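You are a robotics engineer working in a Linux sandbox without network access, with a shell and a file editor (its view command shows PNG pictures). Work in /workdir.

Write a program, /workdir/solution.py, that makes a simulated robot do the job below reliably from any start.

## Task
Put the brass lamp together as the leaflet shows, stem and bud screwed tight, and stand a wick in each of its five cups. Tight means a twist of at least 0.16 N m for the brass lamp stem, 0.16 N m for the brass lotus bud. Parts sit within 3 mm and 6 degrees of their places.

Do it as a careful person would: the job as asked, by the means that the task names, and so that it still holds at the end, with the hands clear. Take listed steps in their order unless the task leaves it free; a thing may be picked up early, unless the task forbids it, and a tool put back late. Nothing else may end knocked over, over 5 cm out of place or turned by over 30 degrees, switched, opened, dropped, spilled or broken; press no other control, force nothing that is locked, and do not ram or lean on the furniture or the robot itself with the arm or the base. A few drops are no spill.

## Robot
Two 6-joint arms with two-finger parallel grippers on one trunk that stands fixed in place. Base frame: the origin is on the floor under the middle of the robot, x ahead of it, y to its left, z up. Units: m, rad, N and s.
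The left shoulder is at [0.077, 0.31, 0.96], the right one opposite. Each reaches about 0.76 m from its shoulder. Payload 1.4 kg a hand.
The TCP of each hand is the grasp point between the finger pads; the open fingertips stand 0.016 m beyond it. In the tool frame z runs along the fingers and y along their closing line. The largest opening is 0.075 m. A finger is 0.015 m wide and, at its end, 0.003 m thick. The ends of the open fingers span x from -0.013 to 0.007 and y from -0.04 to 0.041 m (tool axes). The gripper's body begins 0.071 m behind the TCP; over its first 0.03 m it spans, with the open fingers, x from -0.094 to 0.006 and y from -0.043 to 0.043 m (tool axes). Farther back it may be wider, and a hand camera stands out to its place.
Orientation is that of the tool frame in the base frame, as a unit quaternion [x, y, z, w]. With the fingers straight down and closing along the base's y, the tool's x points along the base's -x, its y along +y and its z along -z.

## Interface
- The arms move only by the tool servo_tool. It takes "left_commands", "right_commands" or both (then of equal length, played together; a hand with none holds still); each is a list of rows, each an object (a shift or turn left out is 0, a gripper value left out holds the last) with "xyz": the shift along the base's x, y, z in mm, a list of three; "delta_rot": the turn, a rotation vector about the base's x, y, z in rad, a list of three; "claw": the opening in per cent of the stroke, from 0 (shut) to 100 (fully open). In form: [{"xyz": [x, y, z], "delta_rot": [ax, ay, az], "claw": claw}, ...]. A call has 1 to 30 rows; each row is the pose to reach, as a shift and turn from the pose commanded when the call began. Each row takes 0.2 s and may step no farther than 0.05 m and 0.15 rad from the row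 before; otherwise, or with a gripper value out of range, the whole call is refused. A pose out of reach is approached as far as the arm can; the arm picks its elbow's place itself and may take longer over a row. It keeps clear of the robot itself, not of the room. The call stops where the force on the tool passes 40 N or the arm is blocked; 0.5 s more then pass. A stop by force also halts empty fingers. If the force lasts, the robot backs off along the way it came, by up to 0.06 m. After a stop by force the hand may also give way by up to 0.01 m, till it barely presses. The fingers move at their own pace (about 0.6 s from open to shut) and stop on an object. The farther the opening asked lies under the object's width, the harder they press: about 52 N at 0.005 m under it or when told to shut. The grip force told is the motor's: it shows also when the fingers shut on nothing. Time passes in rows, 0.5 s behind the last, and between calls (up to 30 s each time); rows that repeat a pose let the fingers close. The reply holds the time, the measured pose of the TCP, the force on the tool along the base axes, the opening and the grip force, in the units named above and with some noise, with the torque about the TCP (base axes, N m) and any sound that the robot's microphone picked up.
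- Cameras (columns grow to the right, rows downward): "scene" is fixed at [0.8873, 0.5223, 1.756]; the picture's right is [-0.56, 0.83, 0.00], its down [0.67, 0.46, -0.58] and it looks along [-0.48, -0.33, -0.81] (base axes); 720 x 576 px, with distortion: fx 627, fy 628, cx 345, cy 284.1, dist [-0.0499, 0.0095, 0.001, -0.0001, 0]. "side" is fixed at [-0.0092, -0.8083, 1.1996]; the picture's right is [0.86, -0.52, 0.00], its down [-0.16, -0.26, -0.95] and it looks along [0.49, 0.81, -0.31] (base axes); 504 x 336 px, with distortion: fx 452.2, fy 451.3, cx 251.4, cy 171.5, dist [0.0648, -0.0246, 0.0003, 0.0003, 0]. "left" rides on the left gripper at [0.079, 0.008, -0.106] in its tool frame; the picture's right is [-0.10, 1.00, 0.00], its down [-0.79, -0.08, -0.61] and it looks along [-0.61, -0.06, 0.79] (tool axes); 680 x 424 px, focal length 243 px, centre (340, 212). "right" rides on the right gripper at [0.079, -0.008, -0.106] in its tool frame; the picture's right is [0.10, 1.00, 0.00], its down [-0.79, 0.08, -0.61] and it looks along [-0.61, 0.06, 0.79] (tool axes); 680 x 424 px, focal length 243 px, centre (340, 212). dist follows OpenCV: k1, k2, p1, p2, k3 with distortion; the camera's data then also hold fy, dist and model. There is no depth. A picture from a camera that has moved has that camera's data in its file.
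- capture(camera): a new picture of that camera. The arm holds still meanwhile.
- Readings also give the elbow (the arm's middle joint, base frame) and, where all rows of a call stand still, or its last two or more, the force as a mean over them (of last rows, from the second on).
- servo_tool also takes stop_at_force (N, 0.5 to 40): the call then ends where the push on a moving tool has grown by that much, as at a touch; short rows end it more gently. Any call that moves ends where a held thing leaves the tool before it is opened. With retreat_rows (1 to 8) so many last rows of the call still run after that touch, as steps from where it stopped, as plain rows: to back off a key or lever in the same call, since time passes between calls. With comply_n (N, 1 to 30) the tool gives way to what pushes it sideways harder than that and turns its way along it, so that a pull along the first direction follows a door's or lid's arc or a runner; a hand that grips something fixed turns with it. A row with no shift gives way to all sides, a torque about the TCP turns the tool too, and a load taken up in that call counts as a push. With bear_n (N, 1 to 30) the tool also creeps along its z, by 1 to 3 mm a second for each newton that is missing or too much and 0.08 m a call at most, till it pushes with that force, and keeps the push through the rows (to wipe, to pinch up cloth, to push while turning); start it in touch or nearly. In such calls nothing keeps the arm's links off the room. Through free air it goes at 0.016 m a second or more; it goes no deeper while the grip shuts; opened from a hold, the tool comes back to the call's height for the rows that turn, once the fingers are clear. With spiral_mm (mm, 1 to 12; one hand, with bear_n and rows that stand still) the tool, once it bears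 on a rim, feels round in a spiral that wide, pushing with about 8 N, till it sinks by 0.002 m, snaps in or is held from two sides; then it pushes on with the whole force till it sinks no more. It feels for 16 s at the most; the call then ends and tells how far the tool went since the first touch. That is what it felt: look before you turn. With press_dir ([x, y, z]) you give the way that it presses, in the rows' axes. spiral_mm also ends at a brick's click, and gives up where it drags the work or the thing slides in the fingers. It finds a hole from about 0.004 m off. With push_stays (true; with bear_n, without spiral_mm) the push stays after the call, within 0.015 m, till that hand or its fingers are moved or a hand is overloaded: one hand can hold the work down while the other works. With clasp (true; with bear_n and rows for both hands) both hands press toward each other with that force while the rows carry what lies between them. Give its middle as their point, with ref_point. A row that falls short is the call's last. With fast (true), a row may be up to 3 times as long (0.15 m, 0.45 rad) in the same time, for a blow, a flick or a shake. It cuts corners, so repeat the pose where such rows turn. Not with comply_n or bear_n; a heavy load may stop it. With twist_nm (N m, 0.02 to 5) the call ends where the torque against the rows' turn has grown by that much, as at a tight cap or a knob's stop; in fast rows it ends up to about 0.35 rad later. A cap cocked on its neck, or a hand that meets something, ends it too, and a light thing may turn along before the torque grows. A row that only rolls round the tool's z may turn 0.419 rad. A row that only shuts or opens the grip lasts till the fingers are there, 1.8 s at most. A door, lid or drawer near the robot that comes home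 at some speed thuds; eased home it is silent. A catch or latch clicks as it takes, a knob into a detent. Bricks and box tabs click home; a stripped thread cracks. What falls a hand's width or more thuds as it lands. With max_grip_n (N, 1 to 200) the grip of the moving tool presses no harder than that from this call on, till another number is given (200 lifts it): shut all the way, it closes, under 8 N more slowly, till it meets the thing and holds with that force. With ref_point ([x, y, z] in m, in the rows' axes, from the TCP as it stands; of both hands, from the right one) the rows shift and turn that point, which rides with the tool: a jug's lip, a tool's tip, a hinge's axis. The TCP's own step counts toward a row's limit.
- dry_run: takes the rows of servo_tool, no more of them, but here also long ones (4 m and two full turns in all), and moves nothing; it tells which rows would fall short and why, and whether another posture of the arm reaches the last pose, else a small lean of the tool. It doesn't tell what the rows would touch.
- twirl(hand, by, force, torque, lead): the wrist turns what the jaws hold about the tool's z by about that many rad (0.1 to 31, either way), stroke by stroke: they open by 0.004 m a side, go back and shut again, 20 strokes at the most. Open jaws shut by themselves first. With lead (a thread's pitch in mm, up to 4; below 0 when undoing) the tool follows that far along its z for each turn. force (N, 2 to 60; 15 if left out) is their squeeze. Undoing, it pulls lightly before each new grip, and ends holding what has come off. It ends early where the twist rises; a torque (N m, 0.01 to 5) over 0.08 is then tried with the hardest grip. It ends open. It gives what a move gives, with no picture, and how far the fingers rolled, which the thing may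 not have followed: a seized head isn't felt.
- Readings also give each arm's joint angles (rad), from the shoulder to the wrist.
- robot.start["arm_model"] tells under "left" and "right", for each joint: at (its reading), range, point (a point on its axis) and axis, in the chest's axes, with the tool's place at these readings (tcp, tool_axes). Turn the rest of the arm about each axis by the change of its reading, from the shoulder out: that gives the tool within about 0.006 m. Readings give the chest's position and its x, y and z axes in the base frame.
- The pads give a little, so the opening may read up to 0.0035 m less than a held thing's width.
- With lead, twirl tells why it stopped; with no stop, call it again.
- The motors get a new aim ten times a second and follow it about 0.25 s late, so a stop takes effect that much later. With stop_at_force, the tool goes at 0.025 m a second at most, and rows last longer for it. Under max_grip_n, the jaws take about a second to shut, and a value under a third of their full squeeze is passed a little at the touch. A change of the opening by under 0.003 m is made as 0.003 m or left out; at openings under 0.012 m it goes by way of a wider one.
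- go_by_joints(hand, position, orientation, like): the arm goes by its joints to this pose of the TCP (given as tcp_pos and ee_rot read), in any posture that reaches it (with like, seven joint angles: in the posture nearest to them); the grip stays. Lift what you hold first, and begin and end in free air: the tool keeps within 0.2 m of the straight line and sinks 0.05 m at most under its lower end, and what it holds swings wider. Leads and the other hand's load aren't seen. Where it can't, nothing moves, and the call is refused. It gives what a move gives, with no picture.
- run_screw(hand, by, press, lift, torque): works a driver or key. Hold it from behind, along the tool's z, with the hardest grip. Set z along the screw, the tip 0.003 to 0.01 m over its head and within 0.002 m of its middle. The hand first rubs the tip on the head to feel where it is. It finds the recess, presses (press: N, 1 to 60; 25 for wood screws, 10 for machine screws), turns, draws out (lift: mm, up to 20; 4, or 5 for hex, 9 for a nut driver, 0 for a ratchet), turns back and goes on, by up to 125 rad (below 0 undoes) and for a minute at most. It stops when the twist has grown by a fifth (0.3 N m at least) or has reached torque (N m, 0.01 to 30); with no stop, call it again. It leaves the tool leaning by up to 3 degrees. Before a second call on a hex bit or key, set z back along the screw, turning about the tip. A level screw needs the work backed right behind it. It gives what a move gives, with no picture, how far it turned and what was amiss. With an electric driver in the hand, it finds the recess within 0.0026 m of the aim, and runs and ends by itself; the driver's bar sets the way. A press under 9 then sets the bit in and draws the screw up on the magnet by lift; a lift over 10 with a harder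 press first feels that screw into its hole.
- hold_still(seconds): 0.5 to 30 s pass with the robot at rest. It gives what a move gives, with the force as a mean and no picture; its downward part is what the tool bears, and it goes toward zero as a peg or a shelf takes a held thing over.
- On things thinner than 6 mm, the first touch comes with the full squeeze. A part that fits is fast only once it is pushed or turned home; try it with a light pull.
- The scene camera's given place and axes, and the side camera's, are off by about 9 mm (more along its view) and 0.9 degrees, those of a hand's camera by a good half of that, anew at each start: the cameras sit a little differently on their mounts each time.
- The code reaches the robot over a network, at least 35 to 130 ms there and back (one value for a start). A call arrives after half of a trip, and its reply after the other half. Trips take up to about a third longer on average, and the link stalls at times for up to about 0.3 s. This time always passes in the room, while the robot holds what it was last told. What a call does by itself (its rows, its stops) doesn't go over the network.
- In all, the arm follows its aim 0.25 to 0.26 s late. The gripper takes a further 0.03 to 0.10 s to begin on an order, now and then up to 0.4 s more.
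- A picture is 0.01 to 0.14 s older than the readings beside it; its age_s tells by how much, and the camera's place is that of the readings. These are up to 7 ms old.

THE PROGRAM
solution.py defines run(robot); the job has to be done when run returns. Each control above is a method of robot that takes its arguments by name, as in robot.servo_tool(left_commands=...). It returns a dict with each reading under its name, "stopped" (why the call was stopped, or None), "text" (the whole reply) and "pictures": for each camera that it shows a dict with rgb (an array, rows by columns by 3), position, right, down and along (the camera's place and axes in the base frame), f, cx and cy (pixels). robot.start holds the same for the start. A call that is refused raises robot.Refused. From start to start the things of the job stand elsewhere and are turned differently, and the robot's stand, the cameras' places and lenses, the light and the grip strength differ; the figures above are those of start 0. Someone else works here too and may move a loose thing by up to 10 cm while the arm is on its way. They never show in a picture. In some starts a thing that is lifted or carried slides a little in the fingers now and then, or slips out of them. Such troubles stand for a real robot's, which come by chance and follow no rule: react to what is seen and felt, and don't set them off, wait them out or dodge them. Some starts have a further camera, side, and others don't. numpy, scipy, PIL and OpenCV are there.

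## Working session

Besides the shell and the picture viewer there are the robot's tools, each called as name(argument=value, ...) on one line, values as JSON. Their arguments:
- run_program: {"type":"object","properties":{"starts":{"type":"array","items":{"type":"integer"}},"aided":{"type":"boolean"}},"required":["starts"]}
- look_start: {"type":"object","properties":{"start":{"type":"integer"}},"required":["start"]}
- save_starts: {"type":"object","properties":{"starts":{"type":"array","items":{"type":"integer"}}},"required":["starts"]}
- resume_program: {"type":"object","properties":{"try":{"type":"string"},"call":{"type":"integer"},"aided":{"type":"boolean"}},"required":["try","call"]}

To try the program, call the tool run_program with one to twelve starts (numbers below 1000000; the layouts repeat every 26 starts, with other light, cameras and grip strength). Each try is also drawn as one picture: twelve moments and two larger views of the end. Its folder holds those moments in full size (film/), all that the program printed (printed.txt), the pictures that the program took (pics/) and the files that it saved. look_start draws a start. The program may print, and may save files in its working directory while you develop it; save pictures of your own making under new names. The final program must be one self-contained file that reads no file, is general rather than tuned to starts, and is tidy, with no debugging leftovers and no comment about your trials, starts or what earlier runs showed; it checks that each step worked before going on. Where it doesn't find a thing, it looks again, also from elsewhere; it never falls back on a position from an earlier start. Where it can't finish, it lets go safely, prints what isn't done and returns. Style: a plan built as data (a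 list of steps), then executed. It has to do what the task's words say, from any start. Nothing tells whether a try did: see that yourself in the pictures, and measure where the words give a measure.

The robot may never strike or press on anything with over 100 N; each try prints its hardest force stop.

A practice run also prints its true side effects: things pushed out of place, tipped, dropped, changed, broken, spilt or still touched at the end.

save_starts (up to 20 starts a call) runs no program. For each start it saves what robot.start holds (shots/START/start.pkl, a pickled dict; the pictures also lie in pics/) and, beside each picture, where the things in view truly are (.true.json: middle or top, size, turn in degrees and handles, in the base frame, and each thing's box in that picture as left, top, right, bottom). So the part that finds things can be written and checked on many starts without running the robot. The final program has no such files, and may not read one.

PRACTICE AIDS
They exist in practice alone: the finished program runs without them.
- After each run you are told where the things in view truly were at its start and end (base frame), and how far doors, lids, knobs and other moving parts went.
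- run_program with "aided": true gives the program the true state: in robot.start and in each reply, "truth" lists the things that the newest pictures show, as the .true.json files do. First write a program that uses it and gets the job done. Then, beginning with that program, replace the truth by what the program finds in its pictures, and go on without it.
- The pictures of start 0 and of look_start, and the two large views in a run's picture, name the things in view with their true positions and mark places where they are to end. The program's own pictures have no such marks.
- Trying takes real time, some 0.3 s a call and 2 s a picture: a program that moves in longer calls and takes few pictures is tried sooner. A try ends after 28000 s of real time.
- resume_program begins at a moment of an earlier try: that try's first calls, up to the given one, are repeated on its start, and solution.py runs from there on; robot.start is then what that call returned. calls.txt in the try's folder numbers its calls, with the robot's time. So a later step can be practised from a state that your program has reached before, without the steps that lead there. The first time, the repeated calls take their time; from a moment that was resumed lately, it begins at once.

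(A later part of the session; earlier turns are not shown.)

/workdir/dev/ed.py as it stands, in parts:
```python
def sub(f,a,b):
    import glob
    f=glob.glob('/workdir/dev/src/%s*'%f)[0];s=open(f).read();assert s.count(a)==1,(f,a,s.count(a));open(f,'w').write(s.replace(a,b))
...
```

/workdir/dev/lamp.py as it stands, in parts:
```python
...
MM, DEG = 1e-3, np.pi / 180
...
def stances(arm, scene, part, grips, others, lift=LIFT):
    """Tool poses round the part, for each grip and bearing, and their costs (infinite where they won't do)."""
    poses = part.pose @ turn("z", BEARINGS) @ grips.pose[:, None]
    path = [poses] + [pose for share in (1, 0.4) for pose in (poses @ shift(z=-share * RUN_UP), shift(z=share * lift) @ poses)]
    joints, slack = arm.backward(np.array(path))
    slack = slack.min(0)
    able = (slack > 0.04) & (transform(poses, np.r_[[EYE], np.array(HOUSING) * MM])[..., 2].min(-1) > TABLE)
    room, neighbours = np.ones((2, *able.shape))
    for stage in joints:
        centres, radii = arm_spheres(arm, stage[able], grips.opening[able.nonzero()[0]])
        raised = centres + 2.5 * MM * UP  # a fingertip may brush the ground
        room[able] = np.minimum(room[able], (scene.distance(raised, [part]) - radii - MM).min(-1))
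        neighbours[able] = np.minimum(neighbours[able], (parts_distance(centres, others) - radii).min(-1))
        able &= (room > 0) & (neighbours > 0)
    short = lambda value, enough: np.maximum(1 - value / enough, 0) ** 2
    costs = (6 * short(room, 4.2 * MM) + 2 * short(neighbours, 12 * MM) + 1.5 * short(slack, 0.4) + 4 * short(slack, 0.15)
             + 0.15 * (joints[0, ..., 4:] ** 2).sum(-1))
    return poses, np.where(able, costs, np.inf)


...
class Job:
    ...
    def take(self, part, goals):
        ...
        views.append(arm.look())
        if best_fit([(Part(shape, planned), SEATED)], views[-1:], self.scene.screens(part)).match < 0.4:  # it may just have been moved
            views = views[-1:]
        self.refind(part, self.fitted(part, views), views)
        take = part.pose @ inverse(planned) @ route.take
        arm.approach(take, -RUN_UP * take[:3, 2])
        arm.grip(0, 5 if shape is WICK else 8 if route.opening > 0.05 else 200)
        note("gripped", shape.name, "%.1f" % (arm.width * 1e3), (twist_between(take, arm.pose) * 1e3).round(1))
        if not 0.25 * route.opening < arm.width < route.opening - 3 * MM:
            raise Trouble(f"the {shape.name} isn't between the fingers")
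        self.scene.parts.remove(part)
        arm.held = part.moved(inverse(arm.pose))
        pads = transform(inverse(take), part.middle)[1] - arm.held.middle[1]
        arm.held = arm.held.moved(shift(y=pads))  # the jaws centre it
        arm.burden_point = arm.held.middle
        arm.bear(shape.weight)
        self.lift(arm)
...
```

```bash
cd /workdir/dev && cat fake.py && cat build.py && cat ed.py && cat x_job.py && cat harness.py
```

```text
# logic test: kinematic robot, oracle vision.  fake.py [layouts]
from pl import *
import traceback
def play(n,verbose=False,setup=None):
    rng=np.random.default_rng(n);W=scene_of(n,rng);L,arms,V=load('007_start8');log=[];st=dict(t=0.,pics=0,hand=None,turn=0,plan=0)
    lamp.note=lambda *w:log.append(' '.join(map(str,w)))
    lamp.print=lambda *w:log.append('PRINT '+' '.join(map(str,w)))
    if setup: setup(W)
    job=Job.__new__(Job);rob=arms['left'].robot
    for h in('left','right'): rob.start['pictures'][h]=dict(rob.start['pictures'][h],rgb=np.zeros((424,680,3),np.uint8))
    Job.__init__(job,rob)
    def setj(a,q):
        for _ in range(4): a.motors=a.motors+q-a.joints
        a.aim=a.motors.copy()
    def run(a,path,opening=None):
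        if not len(path): return
        st['t']+=.2*len(path)+.8;before=a.pose;setj(a,path[-1])
        if opening is not None: a.width=opening
        a.moment=np.zeros(3)
        if st['hand'] and st['hand'][0] is a:
            p=st['hand'][1];p.pose=a.pose@st['hand'][2]
            if not a.held: st['turn']+=abs(twist_between(before,a.pose)[5]);a.moment[2]=.4*(st['turn']>THREADS.get(p.shape,0))
    def grip(a,opening,force=200):
        st['t']+=1.5
        if opening==0:
            p=min(W.parts,key=lambda p:p.distance(a.pose[None,:3,3]+a.pose[None,:3,2]*.008)[0]+.1*norm(p.middle-a.pose[:3,3]));st['hand']=(a,p,inverse(a.pose)@p.pose);a.width=p.shape.width if a.width<.06 else p.shape.height
        else:
            if st['hand'] and st['hand'][0] is a:
                p=st['hand'][1];foot=W.parts[[q.shape for q in W.parts].index(FOOT)]
                if p.shape is not WICK and norm((p.pose-foot.pose)[:2,3])<.01: p.pose=shift(*foot.pose[:2,3],TABLE+SEATS[p.shape]+LEAD*max(THREADS.get(p.shape,0)-st['turn'],0))@make_pose((0,0,0),p.pose[:3,:3])
                st['hand']=None
            a.width=opening
    def look(a):
        st['t']+=.3;st['pics']+=1;v=View(a,a.picture);v.id=st['pics'];return v
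    def fit(part,views,doubt,others=(),reaches=None):
        sh=FOOT if part.shape.name=='lamp' else part.shape
        q=min([p for p in W.parts if p.shape is sh],key=lambda p:norm(p.pose[:3,3]-part.pose[:3,3]))
        d=norm(q.pose[:3,3]-part.pose[:3,3]);part.match=.9*(d<.012);part.slips=np.zeros((len(views),3))
        if d<.012:
            if sh is RING and abs((twist_between(part.pose,q.pose)[5]+.628)%1.2566-.628)>.15: part.match=.3
            part.pose=shift(*(q.pose[:3,3]-part.pose[:3,3]+rng.normal(0,.0003,3)))@part.pose
    def survey(j):
        j.scene=Scene(W.board.pose,W.mat);j.scene.parts=[Part(p.shape,p.pose.copy(),.9) for p in W.parts if p.shape not in HIDE];st['t']+=50
        setj(j.arms[0],j.arms[0].backward(tool_pose(.22,.36,1,0,.1))[0]);setj(j.arms[1],j.arms[1].backward(tool_pose(*SURVEY['right'][-1]))[0])
    def search(shape,views,places,scene,wanted):
        return [Part(shape,p.pose.copy(),.9) for p in W.parts if p.shape is shape and norm(places-transform(p.pose,shape.core*UP)).min()<.005 and all(norm(q.middle-p.middle)>.01 for q in scene.parts)][:wanted]
    Arm.run,Arm.grip,Arm.look=run,grip,look;Arm.trim=lambda a,x:None;Arm.bear=lambda a,x,o=None:o and grip(a,o)
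    lamp.fit_outline,lamp.search,lamp.colour_share=fit,search,lambda *a:1.
    t=time.time();ok=True
    for title,act,*args in PLAN:
        log.append('STEP '+title+' t=%.0f'%st['t']);st['turn']=0
        try: ok=carry_out(job,title,survey if act is Job.survey else act,*args)
        except Exception: log.append(traceback.format_exc());ok=False;print(log[-1])
        if not ok: break
    o='%2d %s sim %.0f pics %d cpu %.0f relays %d'%(n,'ok' if ok else 'FAIL '+title,st['t'],st['pics'],time.time()-t,sum('relay' in l for l in log))+''.join('\n      '+l for l in dict.fromkeys(log) if l.startswith('PRINT'))
    open('/tmp/fake%d.txt'%n,'w').write('\n'.join(log));return o
HIDE=[SH[k] for k in os.environ.get('HIDE','').split()]
if __name__=='__main__':
    from multiprocessing import Pool
    for o in Pool(2).imap(play,[int(a) for a in sys.argv[1:]] or range(26)): print(o,flush=True)
import sys,glob,base64,pickle,zlib
# build.py [harness.py] [state.pkl]  -> solution.py
src=''.join(open(f).read() for f in sorted(glob.glob('/workdir/dev/src/*.py')))
open('/workdir/dev/lamp.py','w').write(src)
if len(sys.argv)>1 and sys.argv[1]!='lib':
    src+='\n'+open('/workdir/dev/harness.py').read()
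    if len(sys.argv)>2: src+='\nSTATE=%r\n'%base64.b85encode(zlib.compress(open(sys.argv[2],'rb').read())).decode()
    src+='\n'+open(sys.argv[1]).read()
if len(sys.argv)<2 or sys.argv[1]!='lib': open('/workdir/solution.py','w').write(src)
def sub(f,a,b):
    import glob
    f=glob.glob('/workdir/dev/src/%s*'%f)[0];s=open(f).read();assert s.count(a)==1,(f,a,s.count(a));open(f,'w').write(s.replace(a,b))
def between(f,a,z,b):
    "replace from the start of a up to the start of z"
    import glob
    f=glob.glob('/workdir/dev/src/%s*'%f)[0];s=open(f).read();assert s.count(a)==1,(f,a,s.count(a));i=s.index(a);j=s.index(z,i+1);open(f,'w').write(s[:i]+b+s[j:])
def main(robot):
    first=0
    if 'STATE' in globals():
        first,job=restore(robot)
        if 'PATCH' in globals(): first=PATCH(job,first)
    else: job=Job(robot)
    for number in range(first,min(len(PLAN),LAST)):
        note('STEP',PLAN[number][0],'t=%s'%(_CALLS[-1][2].get('time') if _CALLS else 0))
        if not carry_out(job,*PLAN[number]):
            print('FAILED',PLAN[number][0]);note('FAILED');return
        checkpoint('s%d'%(number+1),(number+1,job))
    note('DONE t=%s'%_CALLS[-1][2].get('time'))
LAST=99
run=guarded(main)
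import pickle,base64,zlib,traceback,time as _time
np.set_printoptions(precision=4,suppress=True,linewidth=220)
_OUT=open('out.txt','w'); _VIEWS=[]; _CALLS=[]
def note(*w):
    print('[%d]'%len(_CALLS),*w,file=_OUT); _OUT.flush()
_lk=Arm.look
def _look(arm):
    s=_lk(arm); pic=arm.picture; s.id=len(_VIEWS)
    _VIEWS.append(dict(hand=arm.name,pic={k:pic[k] for k in('f','cx','cy')},png=cv2.imencode('.png',np.asarray(pic['rgb']))[1],reading=s.reading.copy(),width=s.width,offset=arm.offset.copy(),mount=arm.mount.copy(),call=len(_CALLS),held=arm.held and (arm.held.shape.name,arm.held.pose.copy())))
    return s
Arm.look=_look
class Spy:
    def __init__(s,r): s.r=r; s.start=r.start; s.Refused=r.Refused; s.truth=r.start.get('truth')
    def __getattr__(s,n):
        def f(**k):
            o=getattr(s.r,n)(**k)
            if o.get('truth'): s.truth=o['truth']
            _CALLS.append((n,k,{a:b for a,b in o.items() if a!='pictures'}))
            return o
        return f
def dump(robot):
    pickle.dump(dict(views=_VIEWS,calls=_CALLS,start={k:v for k,v in robot.start.items() if k!='pictures'},cams={h:{k:v for k,v in p.items() if k!='rgb'} for h,p in robot.start.get('pictures',{}).items()}),open('log.pkl','wb'))
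def guarded(fn):
    def run(robot):
        r=Spy(robot)
        try: fn(r)
        except BaseException: note(traceback.format_exc()); print('EXC')
        finally: dump(r)
    return run
_POINTS={}
class _P(pickle.Pickler):
    def persistent_id(s,o):
        if isinstance(o,(Spy,)) or type(o).__name__=='Fake': return 'robot'
        if isinstance(o,Shape): return o.name
        if isinstance(o,View): return 'view'
        if isinstance(o,np.ndarray) and o.shape==(424,680,3): return 'rgb'
    def reducer_override(s,o):
        if isinstance(o,type) and globals().get(o.__name__) is o: return (eval,('_G[%r]'%o.__name__,))
        return NotImplemented
def freeze(state):
    import io;b=io.BytesIO();_P(b).dump(state);return b.getvalue()
def thaw(blob,robot):
    import io,builtins;builtins._G=globals()
    u=pickle.Unpickler(io.BytesIO(blob));u.persistent_load=lambda k:robot if k=='robot' else None if k=='view' else np.zeros((424,680,3),np.uint8) if k=='rgb' else globals()[k.upper()]
    return u.load()
def restore(robot): return thaw(zlib.decompress(base64.b85decode(STATE)),robot)
def checkpoint(name,state):
    note('checkpoint',name);open('state_%s_%d.pkl'%(name,len(_CALLS)),'wb').write(freeze(state))
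```

```bash
cd /workdir/dev && export OMP_NUM_THREADS=1 OPENBLAS_NUM_THREADS=1 && python - <<'E'
from ed import *
sub('60','able &= (room > 0) & (neighbours > 0)','able &= (room > -2 * MM) & (neighbours > 0)')
sub('60','''    costs = (6 * short(room, 4.2 * MM) + 2 * short(neighbours, 12 * MM) + 1.5 * short(slack, 0.4) + 4 * short(slack, 0.15)
             + 0.15''','''    costs = (6 * short(room, 4.2 * MM) + 8 * (room < 0) + 2 * short(neighbours, 12 * MM) + 1.5 * short(slack, 0.4) + 4 * short(slack, 0.15)
             + 0.15''')
sub('70','arm.width < route.opening - 3 * MM','arm.width < route.opening - 2 * MM')
E
python build.py lib && timeout 560 python fake.py 3 9 14 4 22 5 6 7 8 10 11 12; grep -h route /tmp/fake9.txt /tmp/fake14.txt /tmp/fake3.txt
```

```text
 3 ok sim 964 pics 167 cpu 44 relays 0
 9 ok sim 1021 pics 175 cpu 52 relays 1
14 ok sim 1025 pics 181 cpu 39 relays 0
 4 ok sim 1012 pics 157 cpu 43 relays 1
22 ok sim 1223 pics 223 cpu 41 relays 2
 5 ok sim 886 pics 143 cpu 39 relays 0
 6 ok sim 1128 pics 203 cpu 39 relays 2
 7 ok sim 994 pics 157 cpu 40 relays 0
 8 ok sim 980 pics 145 cpu 31 relays 0
10 ok sim 962 pics 153 cpu 31 relays 0
11 ok sim 1065 pics 187 cpu 36 relays 1
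12 ok sim 1199 pics 223 cpu 38 relays 2
route dish right 1.3 [ 0.612  0.354 -0.707 -0.005 -0.003  0.022] 35 
route stem right 0.2 [ 0.707  0.    -0.707 -0.001  0.     0.095] 36 
route ring right 0.9 [ 0.707  0.    -0.707 -0.008  0.     0.022] 34 
route bud right 8.9 [ 0.866 -0.5   -0.    -0.01   0.006  0.027] 63 relay
route bud right 1.1 [ 0.837 -0.483 -0.259 -0.005  0.003  0.025] 37 
route wick right 23.1 [ 0.664 -0.242 -0.707 -0.007  0.003  0.03 ] 24 
route wick left 10.3 [ 0.853  0.15  -0.5   -0.015 -0.003  0.021] 24 
route wick right 3.5 [ 0.696  0.123 -0.707 -0.006 -0.001  0.024] 24 
route wick left 3.5 [ 0.542 -0.455 -0.707 -0.005  0.004  0.024] 24 
route wick left 3.6 [ 0.321 -0.383 -0.866 -0.002  0.002  0.025] 24 
route dish left 0.9 [ 0.243 -0.089 -0.966 -0.003  0.001  0.023] 35 
route stem left 0.4 [ 0.663 -0.557 -0.5   -0.001  0.001  0.095] 36 
route ring left 0.7 [ 0.25  -0.433 -0.866 -0.003  0.005  0.023] 34 
route bud right 2.3 [ 1.    -0.     0.    -0.01   0.     0.023] 37 
route wick left 27.6 [ 0.75  -0.433 -0.5   -0.013  0.007  0.021] 24 
route wick left 2.8 [ 0.224 -0.129 -0.966 -0.003  0.002  0.025] 24 
route wick left 3.0 [ 0.433 -0.25  -0.866 -0.003  0.002  0.025] 24 
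route wick left 3.0 [ 0.47  -0.171 -0.866 -0.003  0.001  0.025] 24 
route wick left 3.3 [ 0.433  0.25  -0.866 -0.003 -0.002  0.025] 24 
route dish right 1.0 [ 0.243  0.089 -0.966 -0.003 -0.001  0.023] 35 
route stem right 0.1 [ 0.5    0.    -0.866 -0.001  0.     0.096] 36 
route ring right 0.7 [ 0.492  0.087 -0.866 -0.006 -0.001  0.023] 34 
route bud right 12.7 [ 0.951 -0.168 -0.259 -0.012  0.002  0.004] 30 
route wick right 3.9 [ 1.     0.     0.    -0.011  0.     0.016] 24 
route wick right 3.0 [ 0.492  0.087 -0.866 -0.003 -0.001  0.025] 24 
route wick right 5.0 [ 0.707  0.    -0.707 -0.006  0.     0.024] 24 
route wick right 3.0 [ 0.47   0.171 -0.866 -0.003 -0.001  0.025] 24 
route wick left 2.8 [ 0.166 -0.198 -0.966 -0.002  0.003  0.025] 24 
```

```bash
cd /workdir/dev && python build.py x_job.py && cp -r src src_bak6
```

```text
(no output)
```

run_program(starts=[1,3,4,5,22,19,35,40], aided=true)

```text
start 1: the program ran to its end; ended at 1233 s after 641 calls; force stops 0; side effects: none; picture: runs/024_start1/film.png
truly, at the start (base frame, m): brass lamp foot middle [0.459, 0.229, 0.784], turned -135.0 degrees; brass drip dish middle [0.445, 0.04, 0.771], turned -90.0 degrees; five-cup lamp ring middle [0.406, -0.08, 0.772], turned -90.0 degrees; cotton wick middle [0.338, 0.105, 0.779], turned 17.0 degrees; cotton wick middle [0.291, 0.124, 0.766], turned 138.0 degrees; cotton wick middle [0.401, -0.219, 0.756], turned 12.0 degrees; cotton wick middle [0.362, -0.001, 0.779], turned 75.0 degrees; cotton wick middle [0.276, -0.171, 0.766], turned 171.0 degrees; brass lamp stem middle [0.475, -0.16, 0.827], turned -90.0 degrees; brass lotus bud middle [0.496, -0.1, 0.777], turned -88.0 degrees; sponge middle [0.35, -0.54, 0.766];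 lamp parts board middle [0.405, -0.045, 0.762], turned -90.0 degrees; yellow sari doll middle [0.642, 0.101, 0.841], turned 90.0 degrees; speed dial middle [0.625, -0.493, 0.813], turned to 60.0 degrees (shut 0.0, open 120.0); lights switch middle [0.625, -0.426, 0.802], turned to 24.0 degrees (shut 0.0, open 24.0); carousel switch middle [0.624, -0.379, 0.802], turned to -0.0 degrees (shut 0.0, open 24.0)
truly, at the end (base frame, m): brass lamp foot middle [0.459, 0.229, 0.784], turned -136.0 degrees; brass drip dish middle [0.459, 0.23, 0.799], turned 9.0 degrees; five-cup lamp ring middle [0.454, 0.227, 0.914], turned -57.0 degrees; cotton wick middle [0.474, 0.274, 0.924], turned 50.0 degrees; cotton wick middle [0.503, 0.228, 0.924], turned 163.0 degrees; cotton wick middle [0.47, 0.186, 0.924], turned 67.0 degrees; cotton wick middle [0.421, 0.259, 0.924], turned 116.0 degrees; cotton wick middle [0.419, 0.206, 0.924], turned -55.0 degrees; brass lamp stem middle [0.459, 0.229, 0.869], turned -73.0 degrees; brass lotus bud middle [0.459, 0.229, 0.948], turned -120.0 degrees; lamp leaflet middle [0.384, 0.595, 0.883], turned -85.0 degrees; sponge middle [0.35, -0.54, 0.766]
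truly, parts that move: speed dial turns from 0 (shut) to 120 (open) degrees: 60 at the start, 60 to 60 on the way, 60 at the end; lights switch turns from 0 (shut) to 24 (open) degrees: 24 at the start, 24 to 24 on the way, 24 at the end; carousel switch turns from 0 (shut) to 24 (open) degrees: -0 at the start, -0 to -0 on the way, -0 at the end; blue-frocked doll rider turns from -70 (shut) to 70 (open) degrees: -0 at the start, -0 to -0 on the way, -0 at the end; rose-frocked doll rider turns from -70 (shut) to 70 (open) degrees: -0 at the start, -0 to -0 on the way, -0 at the end; swing switch turns from 0 (shut) to 24 (open) degrees: -0 at the start, -0 to -0 on the way, -0 at the end; umbrella switch turns from 0 (shut) to 24 (open) degrees: -0 at the start, -0 to -0 on the way, -0 at the end; canopy tassel turns from -60 (shut) to 60 (open) degrees: 0 at the start, 0 to 0 on the way, 0 at the end
stand the bud on the stem: the bud doesn't go on its stud

start 3: the program ran to its end; ended at 1729 s after 891 calls; force stops 0; side effects: none; picture: runs/024_start3/film.png
truly, at the start (base frame, m): brass lamp foot middle [0.436, 0.069, 0.784], turned -51.0 degrees; brass drip dish middle [0.491, -0.112, 0.771], turned -91.0 degrees; five-cup lamp ring middle [0.45, -0.232, 0.772], turned -91.0 degrees; cotton wick middle [0.403, -0.102, 0.779], turned -156.0 degrees; cotton wick middle [0.572, -0.228, 0.766], turned -173.0 degrees; cotton wick middle [0.39, -0.15, 0.779], turned 149.0 degrees; cotton wick middle [0.311, -0.112, 0.757], turned 90.0 degrees; cotton wick middle [0.365, -0.244, 0.779], turned -140.0 degrees; brass lamp stem middle [0.518, -0.313, 0.827], turned -91.0 degrees; brass lotus bud middle [0.576, -0.293, 0.765],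 turned -53.0 degrees; lamp parts board middle [0.45, -0.197, 0.762], turned -91.0 degrees; small potted plant middle [0.673, -0.264, 0.825], turned -90.0 degrees; swing switch middle [0.674, -0.435, 0.802], turned to -0.0 degrees (shut 0.0, open 24.0); lamp leaflet middle [0.429, 0.401, 0.883], turned -92.0 degrees; umbrella switch middle [0.674, -0.482, 0.802], turned to -0.0 degrees (shut 0.0, open 24.0)
truly, at the end (base frame, m): brass lamp foot middle [0.435, 0.07, 0.784], turned -56.0 degrees; brass drip dish middle [0.435, 0.07, 0.799], turned -77.0 degrees; five-cup lamp ring middle [0.43, 0.068, 0.914], turned -46.0 degrees; cotton wick middle [0.44, 0.116, 0.924], turned -120.0 degrees; cotton wick middle [0.455, 0.029, 0.924], turned -140.0 degrees; cotton wick middle [0.391, 0.092, 0.924], turned -177.0 degrees; cotton wick middle [0.478, 0.078, 0.924], turned 88.0 degrees; cotton wick middle [0.399, 0.039, 0.924], turned -112.0 degrees; brass lamp stem middle [0.435, 0.07, 0.869], turned -86.0 degrees; brass lotus bud middle [0.435, 0.07, 0.948], turned -158.0 degrees; lamp leaflet middle [0.429, 0.401, 0.883], turned -92.0 degrees; sponge middle [0.4, -0.69, 0.766]
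truly, parts that move: swing switch turns from 0 (shut) to 24 (open) degrees: -0 at the start, -0 to -0 on the way, -0 at the end; umbrella switch turns from 0 (shut) to 24 (open) degrees: -0 at the start, -0 to -0 on the way, -0 at the end; blue-frocked doll rider turns from -70 (shut) to 70 (open) degrees: -0 at the start, -0 to -0 on the way, -0 at the end; rose-frocked doll rider turns from -70 (shut) to 70 (open) degrees: -0 at the start, -0 to -0 on the way, -0 at the end; carousel switch turns from 0 (shut) to 24 (open) degrees: -0 at the start, -0 to -0 on the way, -0 at the end; canopy tassel turns from -60 (shut) to 60 (open) degrees: 0 at the start, 0 to 0 on the way, 0 at the end; lights switch turns from 0 (shut) to 24 (open) degrees: 24 at the start, 24 to 24 on the way, 24 at the end; umbrella ride canopy turns from 0 (shut) to 360 (open) degrees: -0 at the start, -0 to -0 on the way, -0 at the end
stand the stem on the foot: the arm was stopped: stopped in row 7 (right hand): the held thing left the tool; the commanded pose is now the measured one
screw the stem tight: the arm was stopped: stopped in row 4 (left hand): the held thing left the tool; the commanded pose is now the measured one
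put the ring on the stem: the ring has been moved
stand wick 1 in a cup: the arm was stopped: stopped in row 7 (left hand): the held thing left the tool; the commanded pose is now the measured one
stand wick 5 in a cup: the wick has been moved
stand wick 5 in a cup: the wick is out of reach
stand wick 5 in a cup: the wick is out of reach
stand wick 5 in a cup: the wick has been moved
stand wick 5 in a cup: the wick is no longer there
stand wick 5 in a cup: the wick is no longer there
stand wick 5 in a cup: the wick has been moved
stand wick 5 in a cup: the wick is no longer there
stand wick 5 in a cup: the wick can't be put down in this grip
stand wick 5 in a cup: the wick can't be put down in this grip

start 4: the program ran to its end; ended at 1864 s after 900 calls; force stops 0; side effects: none; picture: runs/024_start4/film.png
truly, at the start (base frame, m): brass lamp foot middle [0.422, 0.216, 0.784], turned 169.0 degrees; brass drip dish middle [0.49, 0.0, 0.771], turned -93.0 degrees; five-cup lamp ring middle [0.444, -0.118, 0.772], turned -93.0 degrees; cotton wick middle [0.309, 0.003, 0.757], turned 85.0 degrees; cotton wick middle [0.433, -0.262, 0.757], turned 177.0 degrees; cotton wick middle [0.399, 0.025, 0.779], turned -59.0 degrees; cotton wick middle [0.34, -0.241, 0.766], turned 40.0 degrees; cotton wick middle [0.34, -0.132, 0.779], turned -79.0 degrees; brass lamp stem middle [0.509, -0.202, 0.827], turned -93.0 degrees; brass lotus bud middle [0.568, -0.18, 0.763], turned 10.0 degrees; sponge middle [0.4, -0.59, 0.766]; lamp parts board middle [0.446, -0.083, 0.762], turned -93.0 degrees
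truly, at the end (base frame, m): brass lamp foot middle [0.421, 0.219, 0.784], turned 162.0 degrees; brass drip dish middle [0.421, 0.218, 0.799], turned -71.0 degrees; five-cup lamp ring middle [0.418, 0.217, 0.914], turned -63.0 degrees; cotton wick middle [0.382, 0.197, 0.924], turned -7.0 degrees; cotton wick middle [0.428, 0.174, 0.924], turned -36.0 degrees; cotton wick middle [0.444, 0.25, 0.922], turned 49.0 degrees; cotton wick middle [0.388, 0.252, 0.924], turned 50.0 degrees; cotton wick middle [0.467, 0.212, 0.924], turned -31.0 degrees; brass lamp stem middle [0.421, 0.219, 0.869], turned -71.0 degrees; brass lotus bud middle [0.421, 0.219, 0.948], turned -104.0 degrees; small potted plant middle [0.673, -0.164, 0.825], turned -90.0 degrees; swing switch middle [0.674, -0.335, 0.802], turned to -0.0 degrees (shut 0.0, open 24.0); umbrella switch middle [0.674, -0.382, 0.802], turned to -0.0 degrees (shut 0.0, open 24.0); lamp parts board middle [0.445, -0.083, 0.762], turned -93.0 degrees; yellow sari doll middle [0.692, 0.051, 0.841], turned 90.0 degrees; blonde doll's left arm middle [0.877, -0.268, 0.841], turned to 6.0 degrees (shut 0.0, open 130.0)
truly, parts that move: rose-frocked doll rider turns from -70 (shut) to 70 (open) degrees: -0 at the start, -0 to -0 on the way, -0 at the end; blue-frocked doll rider turns from -70 (shut) to 70 (open) degrees: -0 at the start, -0 to -0 on the way, -0 at the end; lights switch turns from 0 (shut) to 24 (open) degrees: 24 at the start, 24 to 24 on the way, 24 at the end; carousel switch turns from 0 (shut) to 24 (open) degrees: -0 at the start, -0 to -0 on the way, -0 at the end; speed dial turns from 0 (shut) to 120 (open) degrees: 60 at the start, 60 to 60 on the way, 60 at the end; umbrella switch turns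 from 0 (shut) to 24 (open) degrees: -0 at the start, -0 to -0 on the way, -0 at the end; swing switch turns from 0 (shut) to 24 (open) degrees: -0 at the start, -0 to -0 on the way, -0 at the end; canopy tassel turns from -60 (shut) to 60 (open) degrees: 0 at the start, 0 to 0 on the way, 0 at the end
stand wick 2 in a cup: a wick doesn't stand right
stand wick 2 in a cup: a pose is out of reach
stand wick 2 in a cup: the wick can't be put down in this grip
stand wick 2 in a cup: the wick can't be put down in this grip
stand wick 4 in a cup: the arm was stopped: stopped in row 11 (left hand): the held thing left the tool; the commanded pose is now the measured one
stand wick 5 in a cup: the wick is no longer there
stand wick 5 in a cup: the wick is no longer there
stand wick 5 in a cup: the wick is no longer there
stand wick 5 in a cup: the wick is no longer there
stand wick 5 in a cup: the wick has been moved
stand wick 5 in a cup: the wick is out of reach
stand wick 5 in a cup: the wick is out of reach
stand wick 5 in a cup: the wick is out of reach
stand wick 5 in a cup: the wick has been moved
stand wick 5 in a cup: the wick is no longer there
stand wick 5 in a cup: the wick isn't between the fingers
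stand wick 5 in a cup: the wick has been moved
FAILED stand wick 5 in a cup

start 5: the program ran to its end; ended at 1084 s after 582 calls; force stops 0; side effects: none; picture: runs/024_start5/film.png
truly, at the start (base frame, m): brass lamp foot middle [0.385, 0.302, 0.784], turned -128.0 degrees; brass drip dish middle [0.462, 0.134, 0.771], turned 102.0 degrees; five-cup lamp ring middle [0.409, -0.014, 0.772], turned -93.0 degrees; cotton wick middle [0.304, 0.139, 0.779], turned -101.0 degrees; cotton wick middle [0.31, 0.004, 0.779], turned -156.0 degrees; cotton wick middle [0.314, 0.078, 0.779], turned -150.0 degrees; cotton wick middle [0.502, -0.137, 0.779], turned -8.0 degrees; cotton wick middle [0.497, 0.009, 0.779], turned 44.0 degrees; brass lamp stem middle [0.474, -0.097, 0.827], turned -93.0 degrees; brass lotus bud middle [0.38, -0.118, 0.777], turned -7.0 degrees; sponge middle [0.35, -0.49, 0.766]; lamp parts board middle [0.411, 0.021, 0.762], turned -93.0 degrees; yellow sari doll middle [0.642, 0.151, 0.841], turned 90.0 degrees; speed dial middle [0.625, -0.443, 0.813], turned to 60.0 degrees (shut 0.0, open 120.0); lights switch middle [0.625, -0.376, 0.802], turned to 24.0 degrees (shut 0.0, open 24.0); carousel switch middle [0.624, -0.329, 0.802], turned to -0.0 degrees (shut 0.0, open 24.0)
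truly, at the end (base frame, m): brass lamp foot middle [0.385, 0.302, 0.784], turned -130.0 degrees; brass drip dish middle [0.385, 0.301, 0.799], turned 109.0 degrees; five-cup lamp ring middle [0.382, 0.3, 0.914], turned -57.0 degrees; cotton wick middle [0.352, 0.331, 0.924], turned -66.0 degrees; cotton wick middle [0.403, 0.345, 0.924], turned -58.0 degrees; cotton wick middle [0.431, 0.298, 0.924], turned -105.0 degrees; cotton wick middle [0.398, 0.257, 0.924], turned 24.0 degrees; cotton wick middle [0.347, 0.277, 0.924], turned 119.0 degrees; brass lamp stem middle [0.385, 0.302, 0.869], turned -81.0 degrees; brass lotus bud middle [0.385, 0.302, 0.948], turned -138.0 degrees; lamp leaflet middle [0.397, 0.632, 0.883], turned -90.0 degrees; sponge middle [0.35, -0.49, 0.766]
truly, parts that move: speed dial turns from 0 (shut) to 120 (open) degrees: 60 at the start, 60 to 60 on the way, 60 at the end; lights switch turns from 0 (shut) to 24 (open) degrees: 24 at the start, 24 to 24 on the way, 24 at the end; carousel switch turns from 0 (shut) to 24 (open) degrees: -0 at the start, -0 to -0 on the way, -0 at the end; blue-frocked doll rider turns from -70 (shut) to 70 (open) degrees: -0 at the start, -0 to -0 on the way, -0 at the end; rose-frocked doll rider turns from -70 (shut) to 70 (open) degrees: -0 at the start, -0 to -0 on the way, -0 at the end; swing switch turns from 0 (shut) to 24 (open) degrees: -0 at the start, -0 to -0 on the way, -0 at the end; umbrella switch turns from 0 (shut) to 24 (open) degrees: -0 at the start, -0 to -0 on the way, -0 at the end; canopy tassel turns from -60 (shut) to 60 (open) degrees: 0 at the start, 0 to 0 on the way, 0 at the end
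stand wick 2 in a cup: the arm was stopped: row 12 (row 12: the arm would meet the robot's body; short by 0.005 m and 0.017 rad)

start 22: the program ran to its end; ended at 1420 s after 849 calls; force stops 0; side effects: none; picture: runs/024_start22/film.png
truly, at the start (base frame, m): brass lamp foot middle [0.543, 0.135, 0.784], turned 132.0 degrees; brass drip dish middle [0.595, -0.06, 0.771], turned -90.0 degrees; five-cup lamp ring middle [0.555, -0.18, 0.772], turned -90.0 degrees; cotton wick middle [0.446, -0.003, 0.779], turned 157.0 degrees; cotton wick middle [0.501, -0.324, 0.757], turned 179.0 degrees; cotton wick middle [0.575, 0.023, 0.766], turned -92.0 degrees; cotton wick middle [0.534, -0.262, 0.779], turned 134.0 degrees; cotton wick middle [0.446, -0.238, 0.779], turned 129.0 degrees; brass lamp stem middle [0.625, -0.26, 0.827], turned -90.0 degrees; brass lotus bud middle [0.597, -0.327, 0.763], turned 157.0 degrees; lamp leaflet middle [0.528, 0.483, 0.883], turned -90.0 degrees; sponge middle [0.5, -0.64, 0.766]
truly, at the end (base frame, m): brass lamp foot middle [0.542, 0.135, 0.784], turned 129.0 degrees; brass drip dish middle [0.541, 0.135, 0.799], turned -75.0 degrees; five-cup lamp ring middle [0.537, 0.134, 0.914], turned -65.0 degrees; cotton wick middle [0.564, 0.177, 0.924], turned -139.0 degrees; cotton wick middle [0.508, 0.169, 0.924], turned -28.0 degrees; cotton wick middle [0.586, 0.126, 0.924], turned -103.0 degrees; cotton wick middle [0.499, 0.118, 0.924], turned 169.0 degrees; cotton wick middle [0.547, 0.09, 0.924], turned 156.0 degrees; brass lamp stem middle [0.542, 0.135, 0.869], turned -77.0 degrees; brass lotus bud middle [0.542, 0.135, 0.948], turned 32.0 degrees; lamp leaflet middle [0.528,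 0.483, 0.883], turned -90.0 degrees
truly, parts that move: umbrella switch turns from 0 (shut) to 24 (open) degrees: -0 at the start, -0 to -0 on the way, -0 at the end; carousel switch turns from 0 (shut) to 24 (open) degrees: -0 at the start, -0 to -0 on the way, -0 at the end; swing switch turns from 0 (shut) to 24 (open) degrees: -0 at the start, -0 to -0 on the way, -0 at the end; rose-frocked doll rider turns from -70 (shut) to 70 (open) degrees: -0 at the start, -0 to -0 on the way, -0 at the end; blue-frocked doll rider turns from -70 (shut) to 70 (open) degrees: -0 at the start, -0 to -0 on the way, -0 at the end; lights switch turns from 0 (shut) to 24 (open) degrees: 24 at the start, 24 to 24 on the way, 24 at the end; canopy tassel turns from -60 (shut) to 60 (open) degrees: 0 at the start, 0 to 0 on the way, 0 at the end
stand the bud on the stem: the bud doesn't go on its stud
stand the bud on the stem: the bud doesn't go on its stud

start 19: the program ran to its end; ended at 1522 s after 747 calls; force stops 0; side effects: none; picture: runs/024_start19/film.png
truly, at the start (base frame, m): brass lamp foot middle [0.429, 0.234, 0.784], turned 115.0 degrees; brass drip dish middle [0.445, 0.04, 0.771], turned -90.0 degrees; five-cup lamp ring middle [0.406, -0.08, 0.772], turned -90.0 degrees; cotton wick middle [0.264, 0.064, 0.757], turned 83.0 degrees; cotton wick middle [0.493, -0.058, 0.779], turned 125.0 degrees; cotton wick middle [0.291, 0.038, 0.779], turned -55.0 degrees; cotton wick middle [0.525, -0.128, 0.769], turned 61.0 degrees; cotton wick middle [0.411, -0.178, 0.779], turned 141.0 degrees; brass lamp stem middle [0.475, -0.16, 0.827], turned -90.0 degrees; brass lotus bud middle [0.452, -0.255, 0.763], turned 95.0 degrees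; sponge middle [0.35, -0.54, 0.766]; lamp parts board middle [0.405, -0.045, 0.762], turned -90.0 degrees; yellow sari doll middle [0.642, 0.101, 0.841], turned 90.0 degrees; speed dial middle [0.625, -0.493, 0.813], turned to 60.0 degrees (shut 0.0, open 120.0); lights switch middle [0.625, -0.426, 0.802], turned to 24.0 degrees (shut 0.0, open 24.0); carousel switch middle [0.624, -0.379, 0.802], turned to -0.0 degrees (shut 0.0, open 24.0)
truly, at the end (base frame, m): brass lamp foot middle [0.428, 0.235, 0.784], turned 113.0 degrees; brass drip dish middle [0.428, 0.235, 0.799], turned -79.0 degrees; five-cup lamp ring middle [0.424, 0.233, 0.914], turned -58.0 degrees; cotton wick middle [0.445, 0.277, 0.924], turned -14.0 degrees; cotton wick middle [0.392, 0.267, 0.924], turned 151.0 degrees; cotton wick middle [0.437, 0.191, 0.924], turned -12.0 degrees; cotton wick middle [0.474, 0.232, 0.924], turned 61.0 degrees; cotton wick middle [0.39, 0.212, 0.924], turned 178.0 degrees; brass lamp stem middle [0.428, 0.235, 0.869], turned -81.0 degrees; brass lotus bud middle [0.428, 0.235, 0.948], turned 69.0 degrees; lamp leaflet middle [0.387, 0.622, 0.883], turned -95.0 degrees; sponge middle [0.35, -0.54, 0.766]
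truly, parts that move: speed dial turns from 0 (shut) to 120 (open) degrees: 60 at the start, 60 to 60 on the way, 60 at the end; lights switch turns from 0 (shut) to 24 (open) degrees: 24 at the start, 24 to 24 on the way, 24 at the end; carousel switch turns from 0 (shut) to 24 (open) degrees: -0 at the start, -0 to -0 on the way, -0 at the end; umbrella switch turns from 0 (shut) to 24 (open) degrees: -0 at the start, -0 to -0 on the way, -0 at the end; blue-frocked doll rider turns from -70 (shut) to 70 (open) degrees: -0 at the start, -0 to -0 on the way, -0 at the end; rose-frocked doll rider turns from -70 (shut) to 70 (open) degrees: -0 at the start, -0 to -0 on the way, -0 at the end; swing switch turns from 0 (shut) to 24 (open) degrees: -0 at the start, -0 to -0 on the way, -0 at the end; umbrella ride canopy turns from 0 (shut) to 360 (open) degrees: -0 at the start, -0 to -0 on the way, -0 at the end
stand the bud on the stem: the arm was stopped: stopped in row 5 (right hand): the arm was blocked; the commanded pose is now the measured one
stand the bud on the stem: the bud doesn't go on its stud
stand wick 1 in a cup: the arm was stopped: row 22 (row 22: the arm would meet the robot's body; short by 0.004 m and 0.017 rad)
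stand wick 5 in a cup: the wick doesn't go down

start 35: the program ran to its end; ended at 1326 s after 720 calls; force stops 0; side effects: none; picture: runs/024_start35/film.png
truly, at the start (base frame, m): brass lamp foot middle [0.5, 0.096, 0.784], turned 41.0 degrees; brass drip dish middle [0.604, -0.075, 0.771], turned 176.0 degrees; five-cup lamp ring middle [0.505, -0.23, 0.772], turned -90.0 degrees; cotton wick middle [0.361, -0.21, 0.756], turned 76.0 degrees; cotton wick middle [0.379, -0.342, 0.766], turned 88.0 degrees; cotton wick middle [0.625, -0.336, 0.768], turned 74.0 degrees; cotton wick middle [0.507, -0.141, 0.779], turned 110.0 degrees; cotton wick middle [0.461, -0.107, 0.779], turned -143.0 degrees; brass lamp stem middle [0.575, -0.31, 0.827], turned -90.0 degrees; brass lotus bud middle [0.479, -0.027, 0.763], turned 102.0 degrees; lamp leaflet middle [0.479, 0.429, 0.883], turned -90.0 degrees; lamp parts board middle [0.505, -0.195, 0.762], turned -90.0 degrees; clay dancer figurine middle [0.691, 0.287, 0.823], turned 2.0 degrees; yellow marigold middle [0.683, 0.486, 0.773], turned -90.0 degrees
truly, at the end (base frame, m): brass lamp foot middle [0.49, 0.095, 0.784], turned 24.0 degrees; brass drip dish middle [0.489, 0.094, 0.799], turned -174.0 degrees; five-cup lamp ring middle [0.487, 0.094, 0.914], turned -80.0 degrees; cotton wick middle [0.469, 0.134, 0.924], turned -42.0 degrees; cotton wick middle [0.484, 0.049, 0.924], turned 116.0 degrees; cotton wick middle [0.446, 0.087, 0.924], turned 111.0 degrees; cotton wick middle [0.533, 0.075, 0.924], turned 134.0 degrees; cotton wick middle [0.522, 0.127, 0.924], turned -97.0 degrees; brass lamp stem middle [0.49, 0.095, 0.869], turned -109.0 degrees; brass lotus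 bud middle [0.49, 0.095, 0.948], turned -83.0 degrees; lamp leaflet middle [0.479, 0.429, 0.883], turned -90.0 degrees; sponge middle [0.45, -0.69, 0.766]
truly, parts that move: umbrella switch turns from 0 (shut) to 24 (open) degrees: -0 at the start, -0 to -0 on the way, -0 at the end; swing switch turns from 0 (shut) to 24 (open) degrees: -0 at the start, -0 to -0 on the way, -0 at the end; carousel switch turns from 0 (shut) to 24 (open) degrees: -0 at the start, -0 to -0 on the way, -0 at the end; rose-frocked doll rider turns from -70 (shut) to 70 (open) degrees: -0 at the start, -0 to -0 on the way, -0 at the end; blue-frocked doll rider turns from -70 (shut) to 70 (open) degrees: -0 at the start, -0 to -0 on the way, -0 at the end; canopy tassel turns from -60 (shut) to 60 (open) degrees: 0 at the start, 0 to 0 on the way, 0 at the end; floral-frocked doll rider turns from -70 (shut) to 70 (open) degrees: -0 at the start, -0 to -0 on the way, -0 at the end; lights switch turns from 0 (shut) to 24 (open) degrees: 24 at the start, 24 to 24 on the way, 24 at the end
stand wick 1 in a cup: the wick doesn't go down

start 40: the program ran to its end; ended at 1192 s after 676 calls; force stops 0; side effects: none; picture: runs/024_start40/film.png
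truly, at the start (base frame, m): brass lamp foot middle [0.534, 0.289, 0.784], turned 163.0 degrees; brass drip dish middle [0.548, 0.085, 0.771], turned -88.0 degrees; five-cup lamp ring middle [0.513, -0.037, 0.772], turned -88.0 degrees; cotton wick middle [0.449, 0.085, 0.779], turned 56.0 degrees; cotton wick middle [0.451, 0.14, 0.779], turned 62.0 degrees; cotton wick middle [0.648, -0.015, 0.762], turned 97.0 degrees; cotton wick middle [0.558, 0.173, 0.766], turned -70.0 degrees; cotton wick middle [0.416, 0.068, 0.779], turned -8.0 degrees; brass lamp stem middle [0.586, -0.114, 0.827], turned -88.0 degrees; brass lotus bud middle [0.43, -0.141, 0.777], turned 45.0 degrees; sponge middle [0.45, -0.49, 0.766]; lamp parts board middle [0.511, -0.002, 0.762], turned -88.0 degrees; yellow sari doll middle [0.742, 0.151, 0.841], turned 90.0 degrees
truly, at the end (base frame, m): brass lamp foot middle [0.534, 0.289, 0.784], turned 160.0 degrees; brass drip dish middle [0.535, 0.29, 0.799], turned -70.0 degrees; five-cup lamp ring middle [0.531, 0.287, 0.914], turned -49.0 degrees; cotton wick middle [0.578, 0.293, 0.924], turned 88.0 degrees; cotton wick middle [0.55, 0.248, 0.924], turned 81.0 degrees; cotton wick middle [0.499, 0.26, 0.924], turned 73.0 degrees; cotton wick middle [0.544, 0.333, 0.924], turned -45.0 degrees; cotton wick middle [0.494, 0.313, 0.924], turned 31.0 degrees; brass lamp stem middle [0.534, 0.289, 0.869], turned -75.0 degrees; brass lotus bud middle [0.534, 0.289, 0.948], turned -157.0 degrees; lamp leaflet middle [0.498, 0.63, 0.883], turned -85.0 degrees; sponge middle [0.45, -0.49, 0.766]
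truly, parts that move: swing switch turns from 0 (shut) to 24 (open) degrees: -0 at the start, -0 to -0 on the way, -0 at the end; speed dial turns from 0 (shut) to 120 (open) degrees: 60 at the start, 60 to 60 on the way, 60 at the end; lights switch turns from 0 (shut) to 24 (open) degrees: 24 at the start, 24 to 24 on the way, 24 at the end; carousel switch turns from 0 (shut) to 24 (open) degrees: -0 at the start, -0 to -0 on the way, -0 at the end; umbrella switch turns from 0 (shut) to 24 (open) degrees: -0 at the start, -0 to -0 on the way, -0 at the end; rose-frocked doll rider turns from -70 (shut) to 70 (open) degrees: -0 at the start, -0 to -0 on the way, -0 at the end; blue-frocked doll rider turns from -70 (shut) to 70 (open) degrees: -0 at the start, -0 to -0 on the way, -0 at the end; canopy tassel turns from -60 (shut) to 60 (open) degrees: 0 at the start, 0 to 0 on the way, 0 at the end
stand the bud on the stem: the bud is no longer there
```

```bash
cd /workdir/runs && awk '/STEP stand wick 2/,/STEP stand wick 3/' 024_start4/out.txt | grep -v -E "move|approach|spot" | cut -c1-200 | head -70
```

```text
[480] STEP stand wick 2 in a cup t=None
[484] refind wick [ 0.   0.4 -0.4  0.1 -7.  37.9] tilt 89 match 0.93 colour 0.98 [135, 136]
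[484] route wick right 8.6 [-0.951 -0.168 -0.259  0.013  0.002  0.021] 24 
[486] refind wick [ -0.2  -1.   -0.6  -3.7 -39.1 -15.1] tilt 91 match 0.94 colour 0.99 [135, 136, 137]
[488] gripped wick 13.0 [ 0.5  0.5 -0.   1.7 -1.7  2.1]
[494] lamp [-0.8  0.4 -1.5  2.8  6.9 -5.1] match 0.86 [138, 139]
[494] ring [ 0.5 -0.5  0.6 -1.1  2.4  1. ] match 0.92
[494] held wick [  -2.2   -3.5   -1.  -133.8   54.3   -3.6] match 0.81 w 13.1 [139]
[496] lamp [-0.3 -0.1  1.1  2.8  6.  -1. ] match 0.89 [138, 139, 140]
[496] ring [ 1.  -0.3  0.   0.6  2.2  0.8] match 0.85
[496] held wick [ 0.3  0.6  0.3  1.6  9.7 -0.1] match 0.88 w 13.1 [140]
[499] down [-0.3  0.8  1.4  8.7 -5.1  1.7] rise 0.0
[505] lamp [-1.4 -0.9 -0.6 -4.6  2.1  2.2] match 0.91 [141, 142]
[505] ring [ 1.7  0.6  0.2  1.9  0.4 -0.2] match 0.88
[505] seat wick [-3.9 -5.8  0. ] tilt 15.7 match 0.62 [141, 142]
[513] lamp [ 4.5  1.1 -1.5 -7.7  3.4 -4.8] match 0.85 [143, 144, 145]
[513] ring [-0.6 -0.9  2.6 -1.8 -0.7  1.6] match 0.85
[513] seat wick [-2.  -2.4  0.6] tilt 1.2 match 0.51 [143, 144, 145]
[513] TROUBLE stand wick 2 in a cup a wick doesn't stand right
[521] refind wick [   3.1    7.2   10.   356.5 -285.6   11.5] tilt 27 match 0.67 colour 0.62 [146, 147]
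[525] refind wick [-1.4  0.8  0.4  8.  16.9 -0.4] tilt 0 match 0.50 colour 0.80 [146, 147, 148, 149]
[525] route wick right 4.1 [ 0.354  0.612 -0.707 -0.003 -0.006  0.024] 24 
[530] refind wick [ -1.    0.5  -0.1 172.8 -73.4  31. ] tilt 52 match 0.96 colour 0.89 [146, 147, 148, 149, 150]
[530] TROUBLE stand wick 2 in a cup a pose is out of reach
[538] refind wick [-0.7 -0.9  0.7  0.8 -1.2 -0.1] tilt 0 match 0.94 colour 0.98 [151, 152]
[538] route wick right 5.1 [ 0.123  0.696 -0.707 -0.001 -0.006  0.024] 24 
[540] refind wick [-0.3 -0.1  0.4  0.1 -0.2 -0.4] tilt 0 match 0.94 colour 0.99 [151, 152, 153]
[542] gripped wick 13.3 [-0.9  0.  -1.2 -3.1 -0.9 -3.7]
[544] TROUBLE stand wick 2 in a cup the wick can't be put down in this grip
[546] TROUBLE stand wick 2 in a cup the wick can't be put down in this grip
[550] held wick [ 0.6  0.3 -0.  -0.  -5.7  0. ] match 0.87 w 13.3 [154]
[552] down [-0.1  1.   0.2  0.6 -0.5  1.6] rise 0.0
[561] refind wick [-1.9  2.  -0.5  2.7 -0.3 -1.1] tilt 0 match 0.94 colour 0.98 [155, 156]
[561] route wick left 2.7 [ 0.129 -0.224 -0.966 -0.002  0.003  0.025] 24 
[563] refind wick [ 1.  -0.8  0.6 -0.6  0.7 -2.3] tilt 0 match 0.94 colour 0.99 [155, 156, 157]
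[567] gripped wick 13.0 [ 0.7 -1.6 -0.5  2.2  1.3 -2.6]
[573] lamp [-0.6  0.4  0.9 -2.3  0.8  0.4] match 0.87 [158, 159]
[573] ring [ 0.9 -0.2  0.7  3.6 -5.  -0. ] match 0.92
[573] held wick [  0.3   0.4  -0.2  24.4 -21.9  -3.5] match 0.85 w 13.0 [159]
[575] lamp [ 0.4 -1.1 -1.3 -3.9  1.1 -0.5] match 0.85 [158, 159, 160]
[575] ring [ 0.3  0.2  2.6  1.9 -4.6 -0.2] match 0.92
[575] held wick [  0.1  -0.3  -0.4  -8.9 -19.4  -0. ] match 0.83 w 13.0 [160]
[578] down [ 0.4 -0.3 -1.1  0.6 -1.2 -1.8] rise 0.0
[584] lamp [-0.5  0.5  1.9 -5.2  2.2  4.3] match 0.72 [161, 162]
[584] ring [-0.  -0.8  1.6 -5.1 -4.1 -3.6] match 0.90
[584] seat wick [-0.2  0.8  0.9] tilt 0.2 match 0.89 [161, 162]
[584] checkpoint s10
[584] STEP stand wick 3 in a cup t=None
```

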